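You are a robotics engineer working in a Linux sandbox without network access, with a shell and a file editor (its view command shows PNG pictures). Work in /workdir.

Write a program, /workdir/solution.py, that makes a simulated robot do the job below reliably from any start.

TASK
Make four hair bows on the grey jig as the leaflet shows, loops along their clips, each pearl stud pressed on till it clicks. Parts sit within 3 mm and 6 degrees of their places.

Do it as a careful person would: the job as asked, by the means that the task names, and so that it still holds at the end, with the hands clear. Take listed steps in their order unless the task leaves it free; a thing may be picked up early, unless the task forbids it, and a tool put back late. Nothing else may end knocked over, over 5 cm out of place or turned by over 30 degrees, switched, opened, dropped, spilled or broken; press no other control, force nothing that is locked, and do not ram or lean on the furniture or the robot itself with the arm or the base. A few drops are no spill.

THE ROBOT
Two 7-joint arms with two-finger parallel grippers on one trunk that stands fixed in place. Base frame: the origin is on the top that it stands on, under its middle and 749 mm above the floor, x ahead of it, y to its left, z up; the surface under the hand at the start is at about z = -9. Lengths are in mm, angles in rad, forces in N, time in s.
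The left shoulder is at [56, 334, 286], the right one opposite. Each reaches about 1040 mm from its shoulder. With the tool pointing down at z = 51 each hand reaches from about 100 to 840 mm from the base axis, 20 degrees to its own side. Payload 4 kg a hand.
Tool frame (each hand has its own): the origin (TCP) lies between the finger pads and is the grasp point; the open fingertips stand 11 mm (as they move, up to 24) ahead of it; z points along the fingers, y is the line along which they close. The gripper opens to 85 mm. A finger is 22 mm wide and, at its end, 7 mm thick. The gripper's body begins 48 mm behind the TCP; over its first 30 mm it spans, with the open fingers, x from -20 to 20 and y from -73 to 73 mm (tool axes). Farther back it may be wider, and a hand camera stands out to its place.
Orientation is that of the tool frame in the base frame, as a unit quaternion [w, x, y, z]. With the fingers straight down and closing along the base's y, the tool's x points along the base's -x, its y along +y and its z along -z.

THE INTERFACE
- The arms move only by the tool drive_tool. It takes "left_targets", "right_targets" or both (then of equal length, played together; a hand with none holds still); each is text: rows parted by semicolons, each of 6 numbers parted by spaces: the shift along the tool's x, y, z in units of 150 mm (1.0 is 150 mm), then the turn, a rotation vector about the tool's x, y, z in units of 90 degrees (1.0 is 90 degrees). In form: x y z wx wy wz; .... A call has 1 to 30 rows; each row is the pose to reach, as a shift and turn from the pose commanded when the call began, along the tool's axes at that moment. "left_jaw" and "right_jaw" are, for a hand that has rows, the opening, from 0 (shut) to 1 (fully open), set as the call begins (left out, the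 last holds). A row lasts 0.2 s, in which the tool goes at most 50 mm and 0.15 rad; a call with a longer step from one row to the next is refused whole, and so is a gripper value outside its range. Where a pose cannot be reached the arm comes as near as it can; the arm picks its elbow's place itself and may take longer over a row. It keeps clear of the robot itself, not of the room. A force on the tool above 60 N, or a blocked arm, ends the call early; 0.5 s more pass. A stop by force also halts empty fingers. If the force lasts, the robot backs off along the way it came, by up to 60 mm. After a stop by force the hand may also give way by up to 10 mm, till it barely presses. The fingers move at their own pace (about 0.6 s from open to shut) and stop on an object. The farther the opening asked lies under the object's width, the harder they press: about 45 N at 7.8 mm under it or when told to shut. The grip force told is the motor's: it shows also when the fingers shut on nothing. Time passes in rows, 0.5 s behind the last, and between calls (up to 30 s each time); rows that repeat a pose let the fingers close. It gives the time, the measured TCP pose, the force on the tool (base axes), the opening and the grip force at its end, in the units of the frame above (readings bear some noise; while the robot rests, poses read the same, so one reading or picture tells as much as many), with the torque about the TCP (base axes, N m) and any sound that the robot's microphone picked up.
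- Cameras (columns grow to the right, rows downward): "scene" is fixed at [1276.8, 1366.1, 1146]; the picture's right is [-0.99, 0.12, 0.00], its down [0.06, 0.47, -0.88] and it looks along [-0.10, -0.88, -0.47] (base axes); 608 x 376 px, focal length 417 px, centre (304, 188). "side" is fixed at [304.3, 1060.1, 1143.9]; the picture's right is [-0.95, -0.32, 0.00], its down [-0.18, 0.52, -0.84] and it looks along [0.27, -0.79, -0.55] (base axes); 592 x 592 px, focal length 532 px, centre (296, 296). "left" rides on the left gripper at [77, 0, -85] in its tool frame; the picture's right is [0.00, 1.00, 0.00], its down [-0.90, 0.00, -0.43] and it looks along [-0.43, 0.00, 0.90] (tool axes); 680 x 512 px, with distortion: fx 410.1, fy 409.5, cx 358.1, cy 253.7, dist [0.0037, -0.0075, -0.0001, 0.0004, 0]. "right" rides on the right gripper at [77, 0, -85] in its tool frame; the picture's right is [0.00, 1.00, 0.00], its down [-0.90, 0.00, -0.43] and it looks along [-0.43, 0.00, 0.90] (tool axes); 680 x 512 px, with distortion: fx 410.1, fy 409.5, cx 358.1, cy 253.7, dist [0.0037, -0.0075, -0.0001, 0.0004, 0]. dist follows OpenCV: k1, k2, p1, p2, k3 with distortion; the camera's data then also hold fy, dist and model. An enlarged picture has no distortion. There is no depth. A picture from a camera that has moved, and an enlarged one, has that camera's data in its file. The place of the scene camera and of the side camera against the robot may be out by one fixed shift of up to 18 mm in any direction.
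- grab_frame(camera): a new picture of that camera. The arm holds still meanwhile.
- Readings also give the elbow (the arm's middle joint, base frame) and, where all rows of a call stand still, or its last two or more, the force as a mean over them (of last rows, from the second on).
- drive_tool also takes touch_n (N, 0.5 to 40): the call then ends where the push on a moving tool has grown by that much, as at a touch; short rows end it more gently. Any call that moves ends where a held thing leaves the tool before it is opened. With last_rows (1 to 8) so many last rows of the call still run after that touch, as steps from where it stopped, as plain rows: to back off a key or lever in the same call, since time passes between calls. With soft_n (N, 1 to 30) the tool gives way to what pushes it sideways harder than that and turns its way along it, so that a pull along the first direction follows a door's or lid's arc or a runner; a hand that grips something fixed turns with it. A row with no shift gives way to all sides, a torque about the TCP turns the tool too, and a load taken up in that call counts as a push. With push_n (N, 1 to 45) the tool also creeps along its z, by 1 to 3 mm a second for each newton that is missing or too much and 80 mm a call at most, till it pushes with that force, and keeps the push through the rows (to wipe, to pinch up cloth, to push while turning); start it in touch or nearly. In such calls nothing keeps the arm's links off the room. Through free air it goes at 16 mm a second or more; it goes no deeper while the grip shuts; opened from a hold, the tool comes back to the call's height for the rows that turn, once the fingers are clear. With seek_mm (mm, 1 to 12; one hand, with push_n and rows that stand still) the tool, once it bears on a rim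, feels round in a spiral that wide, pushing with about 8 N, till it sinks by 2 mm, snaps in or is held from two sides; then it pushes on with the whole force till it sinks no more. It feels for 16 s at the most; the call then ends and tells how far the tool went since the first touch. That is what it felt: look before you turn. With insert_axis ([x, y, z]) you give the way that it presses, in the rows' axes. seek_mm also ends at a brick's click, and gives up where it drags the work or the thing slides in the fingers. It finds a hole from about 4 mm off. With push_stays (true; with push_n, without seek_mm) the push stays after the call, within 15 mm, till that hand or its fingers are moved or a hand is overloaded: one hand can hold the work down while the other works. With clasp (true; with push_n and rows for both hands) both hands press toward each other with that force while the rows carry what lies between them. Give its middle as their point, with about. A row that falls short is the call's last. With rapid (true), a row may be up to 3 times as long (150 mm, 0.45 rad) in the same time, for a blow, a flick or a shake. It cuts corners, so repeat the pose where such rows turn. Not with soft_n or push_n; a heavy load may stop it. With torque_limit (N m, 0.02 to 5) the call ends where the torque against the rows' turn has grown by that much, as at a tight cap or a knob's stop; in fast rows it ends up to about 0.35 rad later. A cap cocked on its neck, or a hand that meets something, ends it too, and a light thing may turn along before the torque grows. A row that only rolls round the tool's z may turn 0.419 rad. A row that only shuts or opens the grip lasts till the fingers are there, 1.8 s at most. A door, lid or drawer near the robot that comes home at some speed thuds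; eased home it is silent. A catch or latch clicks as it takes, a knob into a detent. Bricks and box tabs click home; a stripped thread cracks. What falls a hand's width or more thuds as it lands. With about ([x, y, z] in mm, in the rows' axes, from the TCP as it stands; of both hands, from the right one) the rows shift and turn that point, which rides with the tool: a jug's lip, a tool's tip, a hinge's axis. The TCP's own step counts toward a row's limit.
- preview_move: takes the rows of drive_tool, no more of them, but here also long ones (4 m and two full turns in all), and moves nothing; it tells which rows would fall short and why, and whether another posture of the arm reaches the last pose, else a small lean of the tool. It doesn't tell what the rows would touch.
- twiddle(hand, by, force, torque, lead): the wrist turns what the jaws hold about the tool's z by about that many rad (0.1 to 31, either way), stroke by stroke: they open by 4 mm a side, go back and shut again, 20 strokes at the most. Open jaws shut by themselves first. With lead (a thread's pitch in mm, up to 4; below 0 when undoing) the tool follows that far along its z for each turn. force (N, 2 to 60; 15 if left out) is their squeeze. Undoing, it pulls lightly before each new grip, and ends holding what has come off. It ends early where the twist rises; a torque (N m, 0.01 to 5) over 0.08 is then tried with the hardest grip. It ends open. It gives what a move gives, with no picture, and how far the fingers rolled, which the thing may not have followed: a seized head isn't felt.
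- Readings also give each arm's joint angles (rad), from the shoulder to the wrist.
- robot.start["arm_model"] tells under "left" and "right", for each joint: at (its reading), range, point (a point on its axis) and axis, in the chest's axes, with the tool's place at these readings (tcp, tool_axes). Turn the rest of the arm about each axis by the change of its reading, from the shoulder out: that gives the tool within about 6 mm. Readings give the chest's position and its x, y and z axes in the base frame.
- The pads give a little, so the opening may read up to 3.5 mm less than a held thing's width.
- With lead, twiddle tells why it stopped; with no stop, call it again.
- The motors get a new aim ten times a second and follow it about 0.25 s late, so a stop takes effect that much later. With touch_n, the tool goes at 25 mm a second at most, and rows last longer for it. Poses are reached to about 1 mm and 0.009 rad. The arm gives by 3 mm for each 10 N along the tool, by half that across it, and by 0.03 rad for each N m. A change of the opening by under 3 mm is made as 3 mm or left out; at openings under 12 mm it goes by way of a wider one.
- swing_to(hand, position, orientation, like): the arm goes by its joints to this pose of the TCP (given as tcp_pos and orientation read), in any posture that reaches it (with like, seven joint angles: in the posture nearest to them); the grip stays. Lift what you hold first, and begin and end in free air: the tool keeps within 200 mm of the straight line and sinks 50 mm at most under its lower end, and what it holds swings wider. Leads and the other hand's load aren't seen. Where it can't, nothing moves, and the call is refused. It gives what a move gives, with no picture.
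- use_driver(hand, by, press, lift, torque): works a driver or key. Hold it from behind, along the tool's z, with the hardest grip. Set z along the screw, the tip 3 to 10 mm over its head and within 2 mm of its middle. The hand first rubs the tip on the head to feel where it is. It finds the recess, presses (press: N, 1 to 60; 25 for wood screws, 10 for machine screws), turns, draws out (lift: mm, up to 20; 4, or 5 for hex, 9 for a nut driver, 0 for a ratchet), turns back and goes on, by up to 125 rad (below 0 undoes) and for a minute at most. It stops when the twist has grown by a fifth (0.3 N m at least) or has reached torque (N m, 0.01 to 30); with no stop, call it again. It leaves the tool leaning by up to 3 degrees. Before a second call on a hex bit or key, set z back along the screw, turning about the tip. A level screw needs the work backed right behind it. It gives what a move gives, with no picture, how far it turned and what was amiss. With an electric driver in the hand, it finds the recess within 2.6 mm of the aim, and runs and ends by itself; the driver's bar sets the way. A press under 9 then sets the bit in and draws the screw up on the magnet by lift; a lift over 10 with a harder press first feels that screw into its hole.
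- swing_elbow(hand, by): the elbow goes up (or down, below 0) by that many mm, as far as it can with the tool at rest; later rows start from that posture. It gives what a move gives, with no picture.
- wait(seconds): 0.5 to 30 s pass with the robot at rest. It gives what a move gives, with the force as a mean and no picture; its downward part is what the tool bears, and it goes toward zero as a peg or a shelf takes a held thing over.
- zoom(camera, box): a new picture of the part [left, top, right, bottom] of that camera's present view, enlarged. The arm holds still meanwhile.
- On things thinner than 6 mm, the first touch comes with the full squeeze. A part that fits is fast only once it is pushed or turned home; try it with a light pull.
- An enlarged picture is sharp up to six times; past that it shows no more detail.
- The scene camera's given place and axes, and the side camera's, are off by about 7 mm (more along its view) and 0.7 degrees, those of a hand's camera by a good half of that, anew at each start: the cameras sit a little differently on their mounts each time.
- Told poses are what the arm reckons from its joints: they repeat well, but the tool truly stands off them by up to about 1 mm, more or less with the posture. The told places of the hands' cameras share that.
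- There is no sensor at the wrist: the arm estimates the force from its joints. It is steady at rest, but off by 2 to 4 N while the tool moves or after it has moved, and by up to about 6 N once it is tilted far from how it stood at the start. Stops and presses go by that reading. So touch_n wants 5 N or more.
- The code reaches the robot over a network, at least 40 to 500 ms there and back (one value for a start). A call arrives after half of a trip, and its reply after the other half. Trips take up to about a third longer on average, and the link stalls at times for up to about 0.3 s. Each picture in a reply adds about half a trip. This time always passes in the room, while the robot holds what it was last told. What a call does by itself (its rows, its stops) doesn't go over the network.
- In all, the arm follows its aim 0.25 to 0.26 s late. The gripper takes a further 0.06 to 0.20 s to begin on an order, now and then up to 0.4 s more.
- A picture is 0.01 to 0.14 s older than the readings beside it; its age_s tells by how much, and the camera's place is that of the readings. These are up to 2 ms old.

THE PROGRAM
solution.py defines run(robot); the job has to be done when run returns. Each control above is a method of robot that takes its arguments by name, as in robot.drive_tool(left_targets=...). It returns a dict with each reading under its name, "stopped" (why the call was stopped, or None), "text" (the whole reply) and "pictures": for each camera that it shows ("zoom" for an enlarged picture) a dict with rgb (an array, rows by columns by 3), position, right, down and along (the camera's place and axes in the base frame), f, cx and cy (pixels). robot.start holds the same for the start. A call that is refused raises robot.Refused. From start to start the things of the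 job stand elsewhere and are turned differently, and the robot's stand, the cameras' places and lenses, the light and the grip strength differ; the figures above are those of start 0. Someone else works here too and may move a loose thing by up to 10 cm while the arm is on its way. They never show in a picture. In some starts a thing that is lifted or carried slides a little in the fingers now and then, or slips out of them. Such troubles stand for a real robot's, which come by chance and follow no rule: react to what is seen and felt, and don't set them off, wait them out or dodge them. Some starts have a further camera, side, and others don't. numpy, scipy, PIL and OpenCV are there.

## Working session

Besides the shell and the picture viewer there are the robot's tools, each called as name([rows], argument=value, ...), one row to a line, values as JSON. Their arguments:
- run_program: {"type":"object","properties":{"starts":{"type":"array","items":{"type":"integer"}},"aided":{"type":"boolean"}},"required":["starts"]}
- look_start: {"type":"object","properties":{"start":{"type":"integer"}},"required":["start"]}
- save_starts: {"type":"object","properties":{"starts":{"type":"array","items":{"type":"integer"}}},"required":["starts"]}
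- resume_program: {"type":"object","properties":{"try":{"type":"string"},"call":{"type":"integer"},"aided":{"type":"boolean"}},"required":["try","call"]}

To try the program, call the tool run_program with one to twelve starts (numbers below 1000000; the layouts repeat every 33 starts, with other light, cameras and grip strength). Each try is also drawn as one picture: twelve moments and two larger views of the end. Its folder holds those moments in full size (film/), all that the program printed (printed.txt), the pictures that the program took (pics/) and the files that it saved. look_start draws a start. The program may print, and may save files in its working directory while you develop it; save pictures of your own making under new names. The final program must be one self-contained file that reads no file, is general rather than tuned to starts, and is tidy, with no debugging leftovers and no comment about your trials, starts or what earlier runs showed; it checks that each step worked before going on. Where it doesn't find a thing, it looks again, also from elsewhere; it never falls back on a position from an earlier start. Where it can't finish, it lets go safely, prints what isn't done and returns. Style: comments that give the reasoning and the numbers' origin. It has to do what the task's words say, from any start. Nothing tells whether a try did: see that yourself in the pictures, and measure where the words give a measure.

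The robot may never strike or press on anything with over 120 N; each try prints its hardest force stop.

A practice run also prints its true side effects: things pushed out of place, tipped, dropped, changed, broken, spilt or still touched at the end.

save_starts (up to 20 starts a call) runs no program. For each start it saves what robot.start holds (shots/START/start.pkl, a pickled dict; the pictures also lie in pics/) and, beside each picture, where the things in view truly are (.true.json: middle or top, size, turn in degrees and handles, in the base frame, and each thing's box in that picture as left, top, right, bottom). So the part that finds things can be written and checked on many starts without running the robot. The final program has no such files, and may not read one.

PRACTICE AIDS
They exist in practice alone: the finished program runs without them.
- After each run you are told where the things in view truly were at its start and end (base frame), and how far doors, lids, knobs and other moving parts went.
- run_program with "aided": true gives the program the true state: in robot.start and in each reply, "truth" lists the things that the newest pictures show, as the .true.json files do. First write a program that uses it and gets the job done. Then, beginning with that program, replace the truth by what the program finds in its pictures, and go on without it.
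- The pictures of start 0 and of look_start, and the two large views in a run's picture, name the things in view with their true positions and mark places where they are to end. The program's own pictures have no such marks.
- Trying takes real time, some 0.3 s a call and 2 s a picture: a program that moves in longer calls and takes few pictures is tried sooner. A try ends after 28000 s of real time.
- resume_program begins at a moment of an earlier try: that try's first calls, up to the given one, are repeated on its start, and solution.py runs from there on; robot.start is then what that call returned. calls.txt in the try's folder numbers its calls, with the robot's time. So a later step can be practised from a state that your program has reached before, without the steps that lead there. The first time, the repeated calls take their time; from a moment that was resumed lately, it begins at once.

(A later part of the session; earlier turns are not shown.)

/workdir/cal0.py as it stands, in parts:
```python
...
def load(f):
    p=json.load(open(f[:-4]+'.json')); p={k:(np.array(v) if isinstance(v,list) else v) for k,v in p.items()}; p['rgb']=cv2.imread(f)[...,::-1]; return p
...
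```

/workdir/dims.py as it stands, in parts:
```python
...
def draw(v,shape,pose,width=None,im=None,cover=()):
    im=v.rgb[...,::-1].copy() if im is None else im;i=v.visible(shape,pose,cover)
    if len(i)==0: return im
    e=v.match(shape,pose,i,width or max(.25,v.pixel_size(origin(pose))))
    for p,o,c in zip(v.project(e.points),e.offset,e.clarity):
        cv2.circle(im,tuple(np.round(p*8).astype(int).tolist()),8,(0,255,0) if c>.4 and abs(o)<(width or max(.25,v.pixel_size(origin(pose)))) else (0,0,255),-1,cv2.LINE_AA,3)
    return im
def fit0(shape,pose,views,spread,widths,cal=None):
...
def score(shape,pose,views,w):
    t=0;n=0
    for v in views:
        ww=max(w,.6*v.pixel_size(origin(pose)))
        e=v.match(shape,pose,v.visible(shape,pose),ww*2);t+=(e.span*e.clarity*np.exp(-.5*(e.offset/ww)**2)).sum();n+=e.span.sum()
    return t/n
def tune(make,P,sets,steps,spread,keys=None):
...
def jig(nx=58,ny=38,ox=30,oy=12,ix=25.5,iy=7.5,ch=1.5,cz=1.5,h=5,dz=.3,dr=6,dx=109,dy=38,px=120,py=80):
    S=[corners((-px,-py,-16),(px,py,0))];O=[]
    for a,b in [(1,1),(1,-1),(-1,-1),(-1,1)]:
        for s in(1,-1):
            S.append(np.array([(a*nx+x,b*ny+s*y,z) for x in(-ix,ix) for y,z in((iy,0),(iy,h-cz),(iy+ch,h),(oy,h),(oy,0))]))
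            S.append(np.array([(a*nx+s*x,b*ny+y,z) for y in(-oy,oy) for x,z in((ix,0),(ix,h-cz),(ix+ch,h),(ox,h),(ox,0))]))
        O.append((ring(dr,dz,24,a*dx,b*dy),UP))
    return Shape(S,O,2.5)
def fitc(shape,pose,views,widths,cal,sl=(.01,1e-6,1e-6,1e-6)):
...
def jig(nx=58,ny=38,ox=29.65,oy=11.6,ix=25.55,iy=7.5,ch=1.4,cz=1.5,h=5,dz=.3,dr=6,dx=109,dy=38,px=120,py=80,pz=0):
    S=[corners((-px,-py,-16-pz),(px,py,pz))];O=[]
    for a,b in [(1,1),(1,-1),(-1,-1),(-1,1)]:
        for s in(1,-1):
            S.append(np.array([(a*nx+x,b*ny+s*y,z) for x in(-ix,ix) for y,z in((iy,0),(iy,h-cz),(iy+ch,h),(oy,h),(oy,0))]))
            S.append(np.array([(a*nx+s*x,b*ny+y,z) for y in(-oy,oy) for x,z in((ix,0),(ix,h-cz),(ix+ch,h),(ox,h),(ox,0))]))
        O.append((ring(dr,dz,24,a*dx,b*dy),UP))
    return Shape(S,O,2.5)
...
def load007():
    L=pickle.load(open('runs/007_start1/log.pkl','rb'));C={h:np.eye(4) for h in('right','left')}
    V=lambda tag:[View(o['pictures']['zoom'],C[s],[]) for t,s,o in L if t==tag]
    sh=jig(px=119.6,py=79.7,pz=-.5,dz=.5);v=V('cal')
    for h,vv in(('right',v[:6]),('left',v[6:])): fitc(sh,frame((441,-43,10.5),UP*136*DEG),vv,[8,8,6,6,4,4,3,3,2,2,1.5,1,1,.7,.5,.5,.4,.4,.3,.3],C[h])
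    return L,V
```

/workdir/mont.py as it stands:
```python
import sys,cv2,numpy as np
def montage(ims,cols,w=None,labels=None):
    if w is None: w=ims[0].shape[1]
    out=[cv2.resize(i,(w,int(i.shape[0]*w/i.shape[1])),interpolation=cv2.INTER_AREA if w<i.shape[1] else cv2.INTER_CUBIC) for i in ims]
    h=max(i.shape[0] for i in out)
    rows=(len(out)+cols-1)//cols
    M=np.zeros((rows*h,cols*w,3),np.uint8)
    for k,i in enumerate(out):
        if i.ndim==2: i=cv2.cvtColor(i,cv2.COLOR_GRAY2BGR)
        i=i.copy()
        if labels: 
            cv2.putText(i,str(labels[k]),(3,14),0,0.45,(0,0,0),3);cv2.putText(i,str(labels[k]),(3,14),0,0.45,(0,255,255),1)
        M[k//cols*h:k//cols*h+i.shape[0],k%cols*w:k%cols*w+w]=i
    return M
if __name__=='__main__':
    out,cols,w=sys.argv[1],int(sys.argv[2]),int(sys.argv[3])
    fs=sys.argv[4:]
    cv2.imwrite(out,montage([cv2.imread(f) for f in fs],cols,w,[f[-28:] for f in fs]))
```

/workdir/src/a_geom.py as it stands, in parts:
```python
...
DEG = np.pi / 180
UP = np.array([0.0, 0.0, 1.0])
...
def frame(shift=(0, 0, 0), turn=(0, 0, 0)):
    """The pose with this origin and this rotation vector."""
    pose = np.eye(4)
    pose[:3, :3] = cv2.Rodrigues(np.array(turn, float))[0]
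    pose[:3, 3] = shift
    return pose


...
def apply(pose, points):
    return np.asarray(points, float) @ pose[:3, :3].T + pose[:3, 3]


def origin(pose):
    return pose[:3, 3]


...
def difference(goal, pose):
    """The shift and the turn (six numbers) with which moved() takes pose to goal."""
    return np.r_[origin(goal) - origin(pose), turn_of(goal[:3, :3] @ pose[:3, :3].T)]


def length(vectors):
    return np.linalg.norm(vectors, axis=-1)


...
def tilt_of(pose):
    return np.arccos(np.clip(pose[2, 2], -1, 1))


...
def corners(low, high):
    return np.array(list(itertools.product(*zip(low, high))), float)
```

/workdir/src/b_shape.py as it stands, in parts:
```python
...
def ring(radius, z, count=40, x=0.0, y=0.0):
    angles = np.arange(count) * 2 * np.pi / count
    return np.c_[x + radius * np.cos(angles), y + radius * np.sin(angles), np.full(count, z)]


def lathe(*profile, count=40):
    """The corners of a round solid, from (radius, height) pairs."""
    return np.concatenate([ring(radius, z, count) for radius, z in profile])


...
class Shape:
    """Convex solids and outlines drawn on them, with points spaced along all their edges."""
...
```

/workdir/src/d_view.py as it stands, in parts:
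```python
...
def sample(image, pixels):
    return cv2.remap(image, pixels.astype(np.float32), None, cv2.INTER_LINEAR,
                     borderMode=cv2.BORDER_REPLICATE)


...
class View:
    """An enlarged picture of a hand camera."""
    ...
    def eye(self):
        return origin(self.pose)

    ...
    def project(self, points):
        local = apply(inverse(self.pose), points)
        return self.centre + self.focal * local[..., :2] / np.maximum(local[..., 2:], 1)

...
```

View /workdir/tmp/m.png

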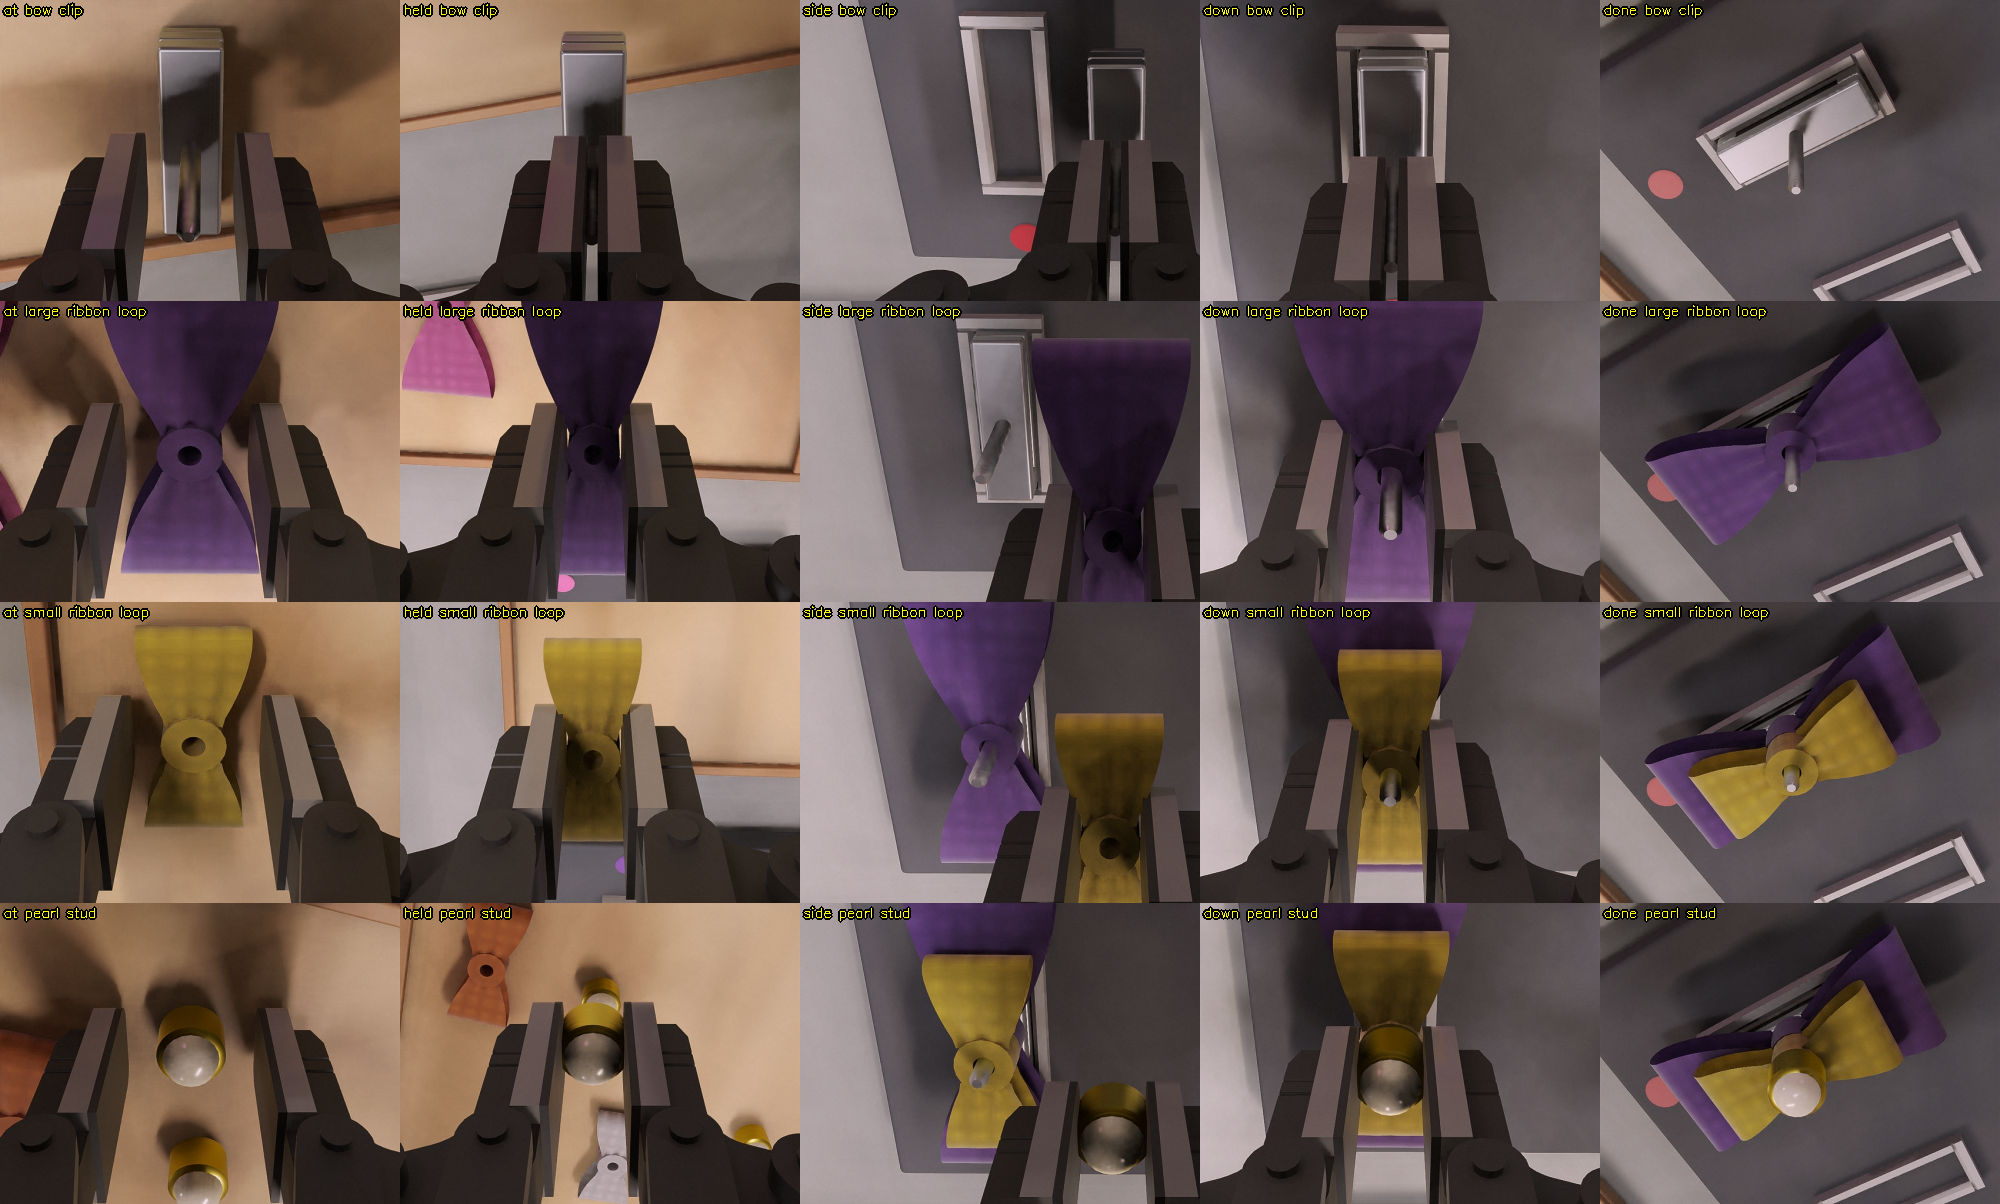

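```bash
cd /workdir && python3 - <<'E'
import pickle,cv2,numpy as np
from mont import montage
L=pickle.load(open('runs/008_start1/log.pkl','rb'));L7=pickle.load(open('runs/007_start1/log.pkl','rb'))
g=lambda L,tag:[o['pictures']['zoom']['rgb'][...,::-1] for t,s,o in L if t==tag]
ims=[g(L,'at bow clip')[0][20:200,200:440],g(L,'done bow clip')[0][60:350,150:536],g(L7,'bow clip')[3],g(L7,'large ribbon loop')[3],g(L,'side small ribbon loop')[0][130:380,160:492],g(L,'side pearl stud')[0][170:380,170:450]]
cv2.imwrite('tmp/m.png',montage(ims,3,660))
print({k:v for k,v in L[-1][2]['pictures']['zoom'].items() if k!='rgb'})
E
```

```text
{'position': array([528.1,  55.8, 235.2]), 'right': array([ 0.285 , -0.9586, -0.0012]), 'down': array([-0.7295, -0.2177,  0.6484]), 'along': array([-0.6218, -0.1839, -0.7613]), 'f': 1289.6, 'cx': 345.0, 'cy': 553.0, 'age_s': 0.037}
```

View /workdir/tmp/m.png

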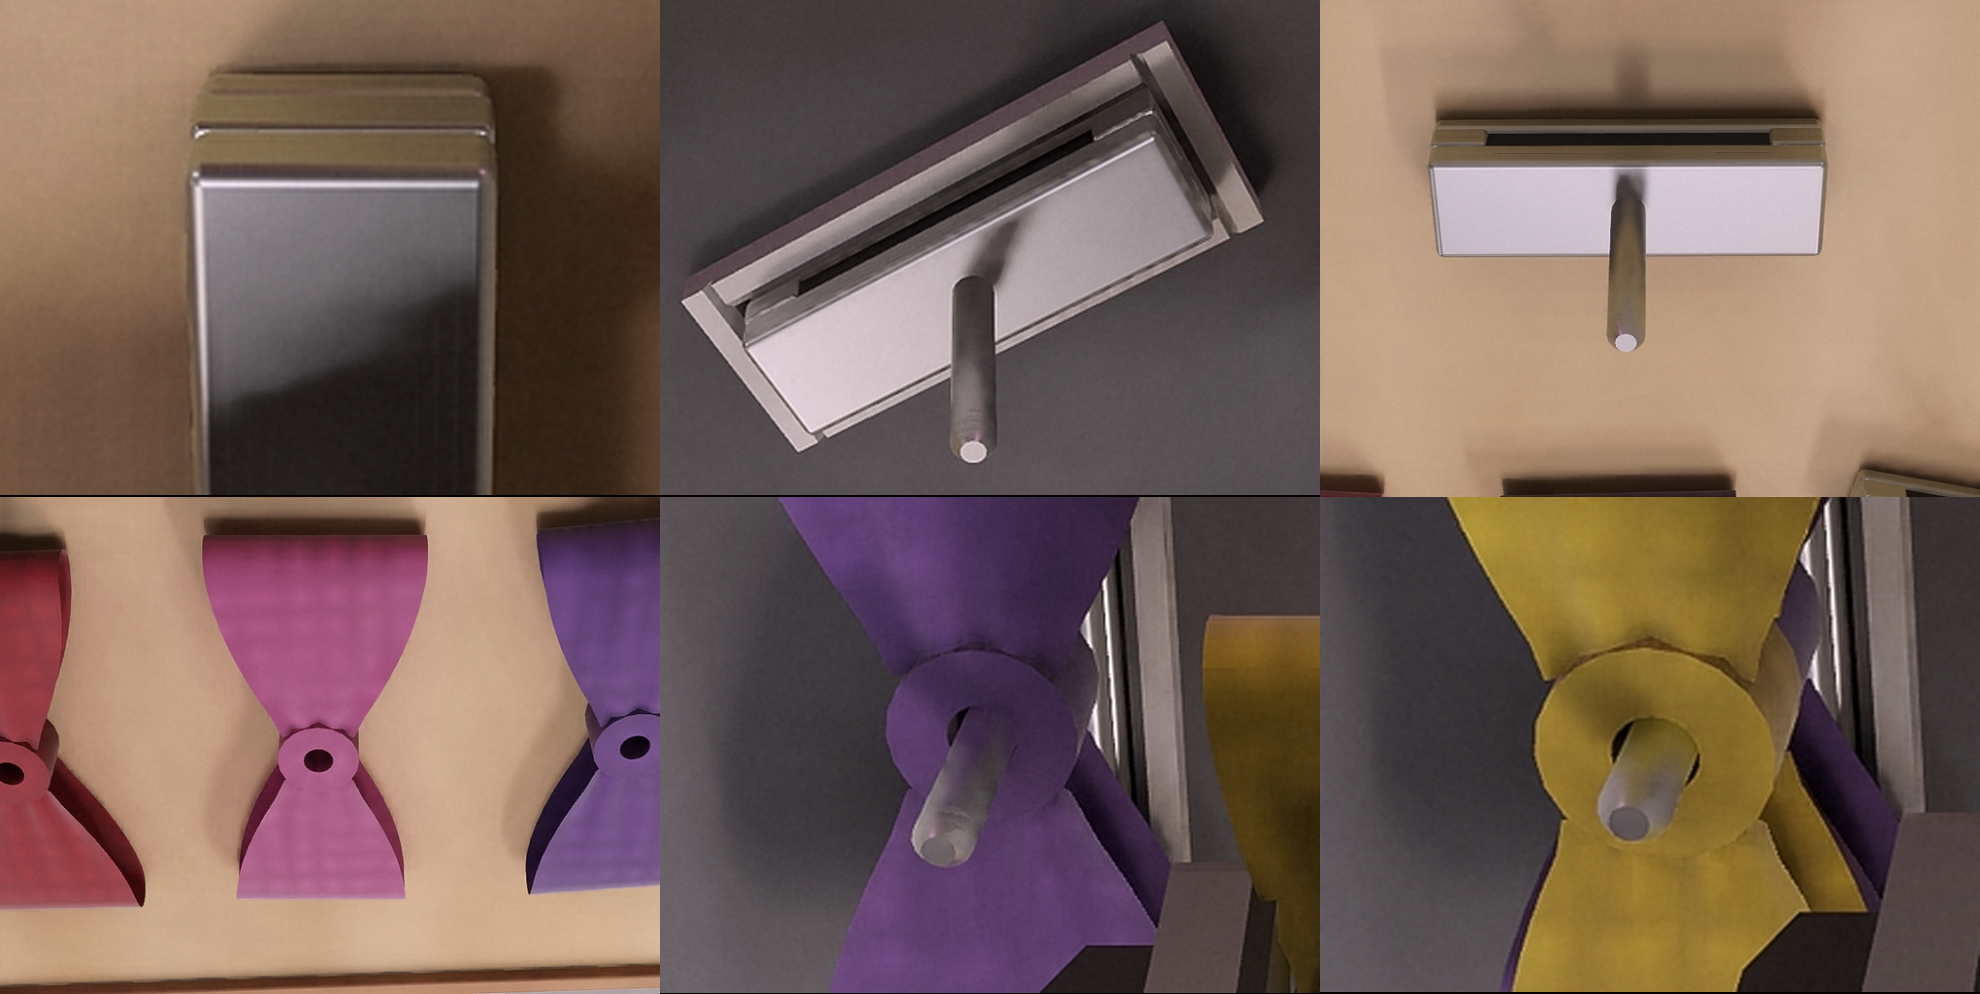

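```bash
cd /workdir && cat > dims2.py <<'E'
from dims import *
def slab(*layers): return np.concatenate([corners((-x,-y,z),(x,y,z))[::2] for x,y,z in layers])
def clip(bx=24.9,by=6.9,b0=.3,seam=8.5,bev=.7,bz=13,bz2=12.2,pr=2.25,tr=1.2,H=41,sx=18,s0=4,s1=8,cz=39.3):
    O=[(np.array([(-sx,s*by,s0),(sx,s*by,s0),(sx,s*by,s1),(-sx,s*by,s1)]),np.array([0,s,0])) for s in(1,-1)]
    return Shape([slab((bx,by,b0),(bx,by,bz2),(bx-bev,by-bev,bz)),lathe((pr,bz-1),(pr,cz),(pr-.17,cz+.5),(tr,H),count=24)],O)
def stud(r=8,z0=0,z1=9.5,r2=6.7,z2=10.6,pr=7,top=15.5):
    a=np.radians(np.arange(0,81,10))
    return Shape([lathe((r,z0),(r,z1),(r2,z2)),lathe(*zip(pr*np.cos(a),top-pr+pr*np.sin(a)),count=32)])
def loop(e,W,T,hz=10.4,hr=7.5,r=2.75,w0=6,t0=3.5,c=6,mid=5.25,x0=5,p=1.5):
    a=np.linspace(0,np.pi/2,9)[:-1]+.1
    x=np.r_[np.linspace(x0,e-c,7)[:-1],e-c+c*np.sin(a)];u=(x-x0)/(e-x0)
    w=w0+(W-w0)*(1-(1-u)**p);t=(t0+(T-t0)*(1-(1-u)**3))*np.r_[np.ones(6),np.cos(a)]
    wing=np.concatenate([np.c_[x,s*w,mid+k*t] for s in(1,-1) for k in(1,-1)])
    return Shape([lathe((hr,0),(hr,hz)),wing,wing*[-1,1,1]],[(ring(r,hz,24),UP)])
if __name__=='__main__':
  L,V=load007()
  L8=pickle.load(open('runs/008_start1/log.pkl','rb'));C=np.eye(4)
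  V8=lambda tag:[View(o['pictures']['zoom'],C,[]) for t,s,o in L8 if t==tag]
  JP,_=fitc(jig(px=119.6,py=79.7,pz=-.5,dz=.5),frame((441,-43,10.5),UP*136*DEG),V8('cal'),[8,8,6,6,4,4,3,3,2,2,1.5,1,1,.7,.5,.5,.4,.4,.3,.3],C)
  ims=[]
  for name,make,P in(('bow clip',clip,dict(bx=24.9,by=6.9,b0=.3,bev=.7,bz=13,bz2=12.2,pr=2.25,tr=1.2,sx=18,s0=4,s1=8,cz=39.3)),('pearl stud',stud,dict(r=8,z1=9.5,r2=6.7,z2=10.6,pr=7,top=15.5)),
     ('large ribbon loop',loop,dict(e=41,W=18,T=5.3,hz=10.4,hr=7.5,r=2.75,w0=6,t0=3.5,c=6,mid=5.25,p=1.7)),('small ribbon loop',loop,dict(e=28,W=12.5,T=5,hz=10.4,hr=7.5,r=2.75,w0=5.4,t0=3.5,c=5,mid=5.25,p=1.7))):
    sets=[]
    t=[o['thing'] for tg,s,o in L if tg==name][0]
    t8=min([u for u in L8[0][2]['truth'] if u['name']==name],key=lambda u:length(np.array(u['centre'])-[441,-44,11]))
    for u,vv in((t,V(name)),(t8,V8(name))):
        p=frame([*u['centre'][:2],2.4],UP*u['yaw']*DEG)
        sets.append([fit0(make(**P),p,vv,[3,3,1,.003,.003,.1],[2,2,1.5,1,1,.7,.5]),vv])
    P=tune(make,P,sets,[.3,.15,.1,.05],[3,3,1,.002,.002,.1])
    print(name,[origin(s[0]) for s in sets],[np.round([score(make(**P),s[0],[v],.2) for v in s[1]],2) for s in sets])
    for s in sets:print(np.array([difference(fit0(make(**P),s[0],[v],[3,3,3,.003,.003,.1],[1,.7,.5,.3,.3]),s[0])[:3] for v in s[1]]).round(2).tolist())
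    ims+=[draw(v,make(**P),sets[0][0]) for v in sets[0][1][::3]]+[draw(sets[1][1][0],make(**P),sets[1][0])]
  cv2.imwrite('tmp/m.png',montage(ims,3,560))
E
time python3 dims2.py | grep -v '^0.3\|^0.15'
```

```text
0.1 0.615 {'bx': 24.75, 'by': 6.9, 'b0': 1.9, 'bev': 0.7, 'bz': 12.85, 'bz2': 12.05, 'pr': 2.25, 'tr': 1.2, 'sx': 18.05, 's0': 4.35, 's1': 7.85, 'cz': 39.6}
0.05 0.558 {'bx': 24.75, 'by': 6.9, 'b0': 1.9, 'bev': 0.7, 'bz': 12.85, 'bz2': 12.0, 'pr': 2.2, 'tr': 1.15, 'sx': 18.05, 's0': 4.4, 's1': 7.85, 'cz': 39.6}
bow clip [array([ 705.42 , -268.352,    1.313]), array([ 620.409, -264.976,    3.184])] [array([0.7 , 0.72, 0.73, 0.66, 0.71]), array([0.84, 0.58])]
[[-0.45, -0.38, -0.77], [0.2, 0.08, 1.77], [0.1, 0.04, -2.87], [-0.02, -0.02, 0.17], [0.06, -0.07, -0.15]]
[[-0.04, 0.0, -0.13], [0.01, -0.42, -2.13]]
0.1 0.855 {'r': 8, 'z1': 9.6, 'r2': 6.55, 'z2': 10.6, 'pr': 6.6, 'top': 16.35}
0.05 0.832 {'r': 8.05, 'z1': 9.6, 'r2': 6.5, 'z2': 10.6, 'pr': 6.55, 'top': 16.35}
pearl stud [array([349.745, 157.642,   2.148]), array([349.183, 158.141,   2.373])] [array([0.9 , 0.98, 0.98, 0.93, 0.75]), array([0.97, 0.94])]
[[0.13, -0.04, 0.14], [0.03, -0.0, 0.51], [-0.04, -0.0, 0.47], [-0.14, -0.28, 0.46], [-0.18, 0.09, 0.05]]
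[[0.02, 0.11, -0.43], [-0.21, -0.05, -0.66]]
0.1 0.532 {'e': 40.7, 'W': 18.3, 'T': 5.45, 'hz': 10.75, 'hr': 7.5, 'r': 2.75, 'w0': 6.15, 't0': 4.5, 'c': 5.4, 'mid': 5.25, 'p': 1.7}
0.05 0.519 {'e': 40.7, 'W': 18.25, 'T': 5.4, 'hz': 10.7, 'hr': 7.5, 'r': 2.75, 'w0': 6.15, 't0': 4.55, 'c': 5.2, 'mid': 5.25, 'p': 1.7}
large ribbon loop [array([ 680.341, -161.17 ,    1.813]), array([ 639.236, -201.505,    2.055])] [array([0.58, 0.79, 0.83, 0.39, 0.35]), array([0.82, 0.66])]
[[-0.11, 0.14, -0.5], [0.13, -0.03, 0.04], [-0.04, -0.0, -0.15], [-0.93, 0.52, -0.66], [0.43, -1.15, -1.16]]
[[-0.05, 0.09, -0.11], [0.06, -0.21, -0.73]]
0.1 0.675 {'e': 27.65, 'W': 12.65, 'T': 5.05, 'hz': 10.7, 'hr': 7.5, 'r': 2.75, 'w0': 5.85, 't0': 4.85, 'c': 5.15, 'mid': 5.35, 'p': 1.7}
0.05 0.626 {'e': 27.6, 'W': 12.6, 'T': 5.0, 'hz': 10.7, 'hr': 7.45, 'r': 2.75, 'w0': 5.9, 't0': 4.85, 'c': 5.15, 'mid': 5.4, 'p': 1.7}
small ribbon loop [array([349.477, 207.882,   2.027]), array([228.015,  83.385,   2.15 ])] [array([0.73, 0.85, 0.76, 0.74, 0.74]), array([0.76, 0.82])]
[[0.21, -0.1, 0.11], [-0.08, 0.01, 0.22], [-0.17, 0.1, 0.21], [-0.07, -0.2, 0.29], [0.36, 0.28, 0.51]]
[[-0.02, -0.17, -0.57], [0.1, 0.03, -0.32]]
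real	0m16.460s
user	0m20.587s
sys	0m0.259s
```

View /workdir/tmp/m.png

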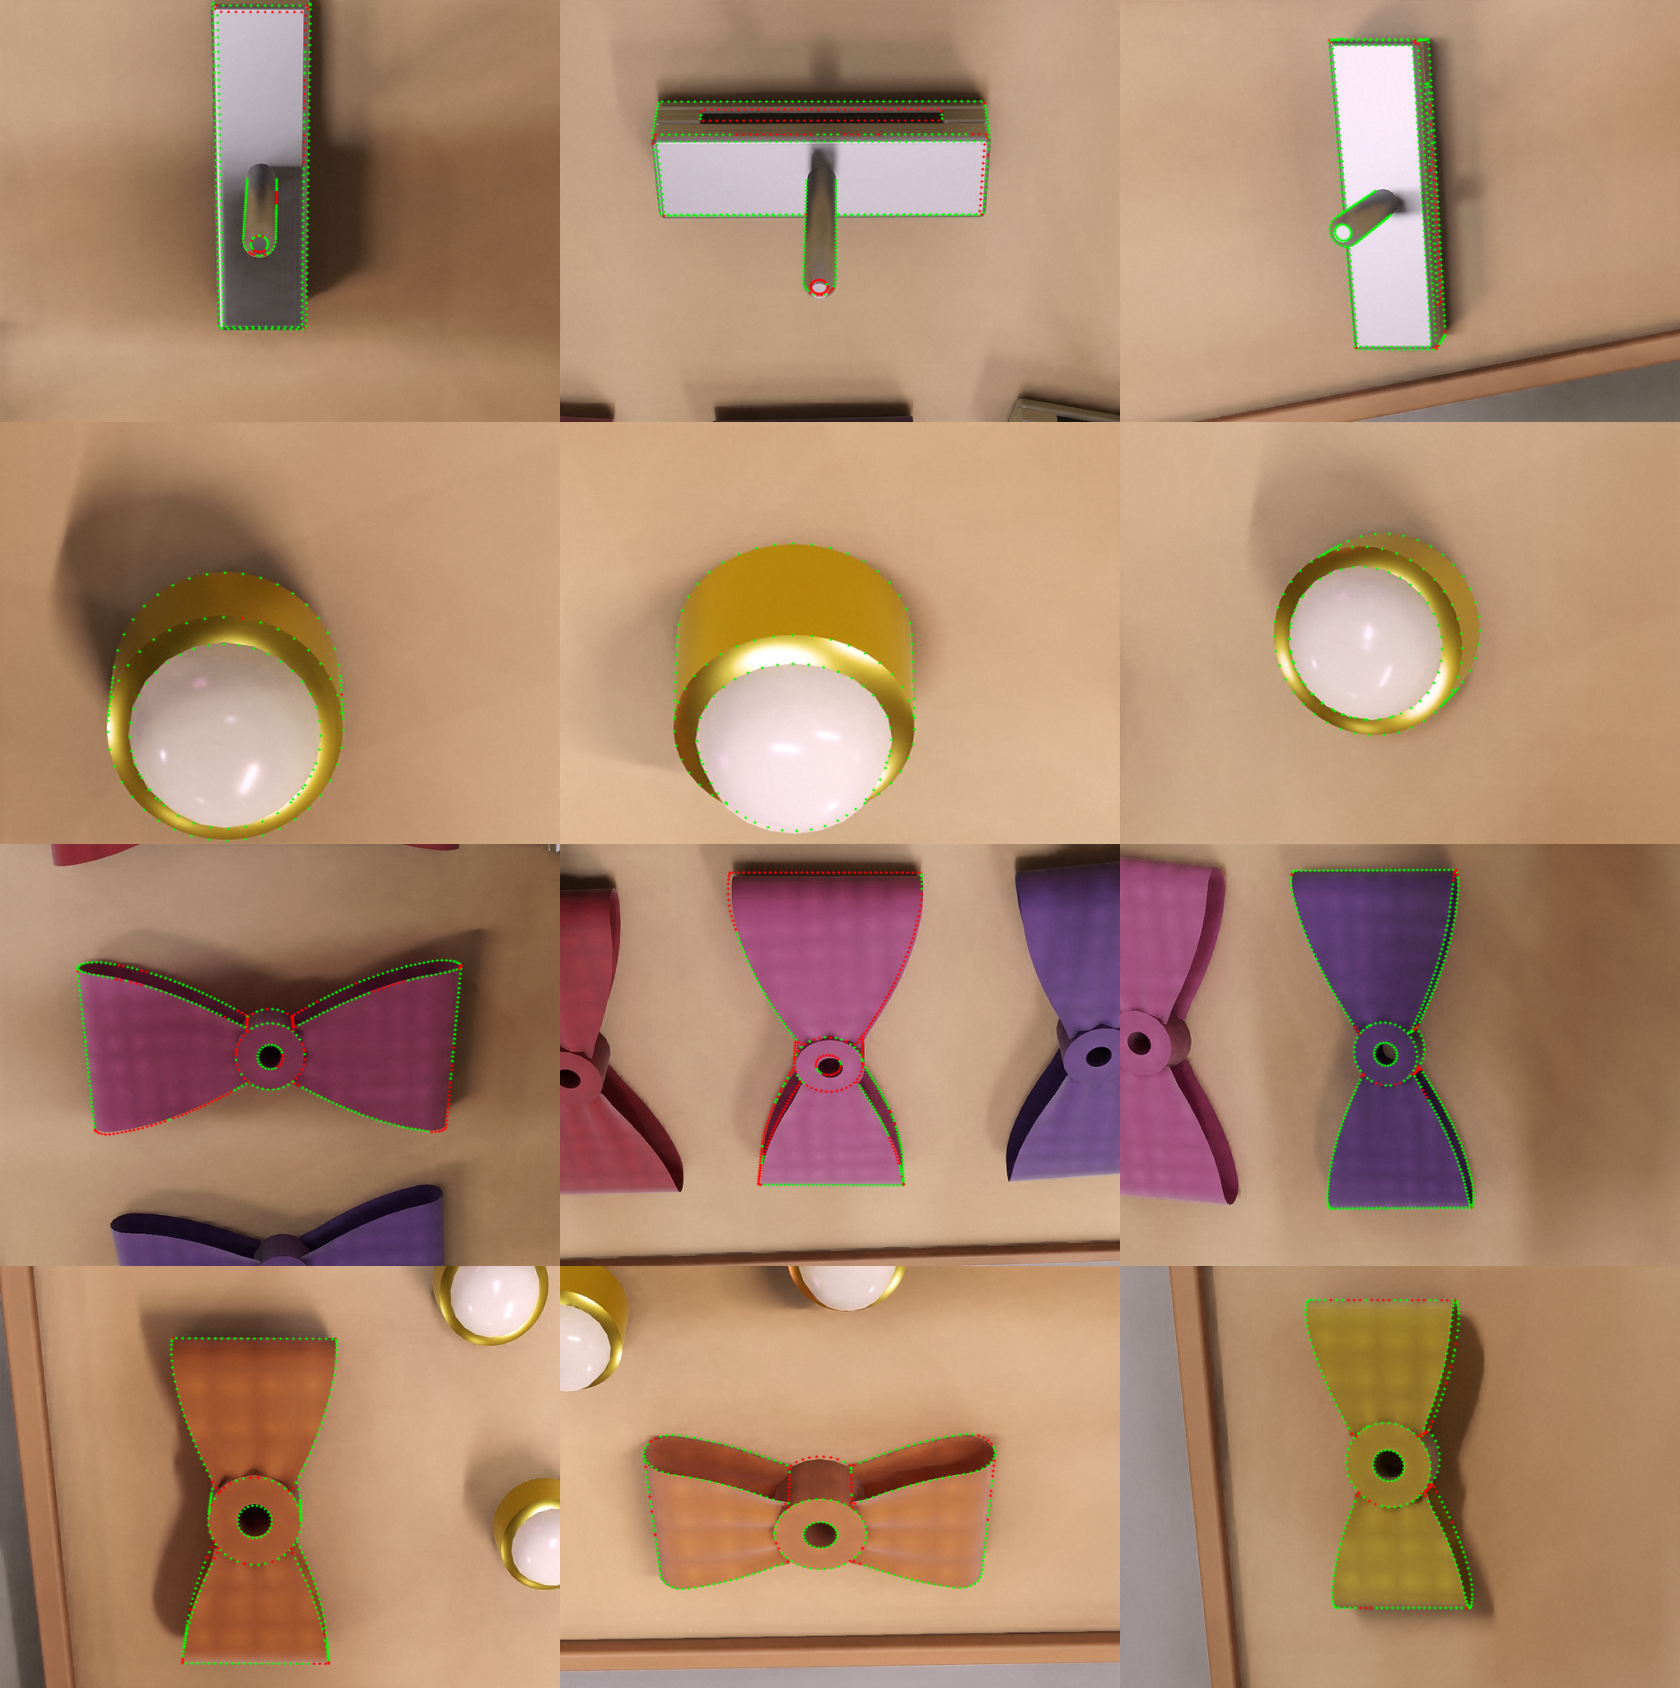

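```bash
cd /workdir && cat > leaf0.py <<'E'
from dims import *
from scipy.optimize import least_squares
L,V=load007();v=V('leaf')
s=680/480
obs=[(0,0,(373,32)),(0,1,(75,148)),(1,0,(843-480,59)),(1,1,(561-480,68)),(1,2,(534-480,277)),(0,3,(459,265))]
def model(x):
    P=frame(x[:3],UP*x[3])@frame(turn=(x[4],0,0));w,h=x[5:7]
    return P,apply(P,[(-w,0,0),(w,0,0),(w,h,0),(-w,h,0)])
f=lambda x:np.concatenate([v[i].project(model(x)[1][k])-np.array(p)*s for i,k,p in obs])
r=least_squares(f,[316,-150,-5,135*DEG,60*DEG,210,300]);print(r.x,r.x[3:5]/DEG,r.fun)
P=model(r.x)[0]
sh=Shape([corners((-210,0,-1),(210,r.x[6],0))],[],4);P=fit0(sh,P,v,[5,5,5,.02,.02,.02],[3,2,1,1,.5]);print(P,tilt_of(P)/DEG)
g=np.stack(np.meshgrid(np.arange(-220,220,.25),np.arange(310,-10,-.25),[0]),-1)[:,:,0]
im=sample(v[1].rgb,v[1].project(apply(P,g)))[...,::-1].copy()
for x in range(-200,201,20):cv2.putText(im,str(x),((x+220)*4-12,1272),0,.45,(0,0,255));cv2.line(im,((x+220)*4,1240),((x+220)*4,1255),(0,0,255))
for y in range(0,301,20):cv2.putText(im,str(y),(0,(310-y)*4+4),0,.45,(0,0,255))
cv2.imwrite('tmp/m.png',im)
E
python3 leaf0.py; python3 mont.py tmp/n.png 5 400 $(for i in $(seq 0 19); do echo shots/$i/pics/000_scene.png; done)
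```

```text
[ 319.044 -150.464   -2.645    2.352    1.038  210.163  300.256] [134.775  59.495] [-0.286 -1.203 -2.488  2.145  0.694  0.588  3.794  0.046 -0.482 -0.073 -0.648  0.241]
[[  -0.71    -0.351    0.61   317.892]
 [   0.704   -0.358    0.613 -149.117]
 [   0.003    0.865    0.501   -1.483]
 [   0.       0.       0.       1.   ]] 59.91357693433588
```

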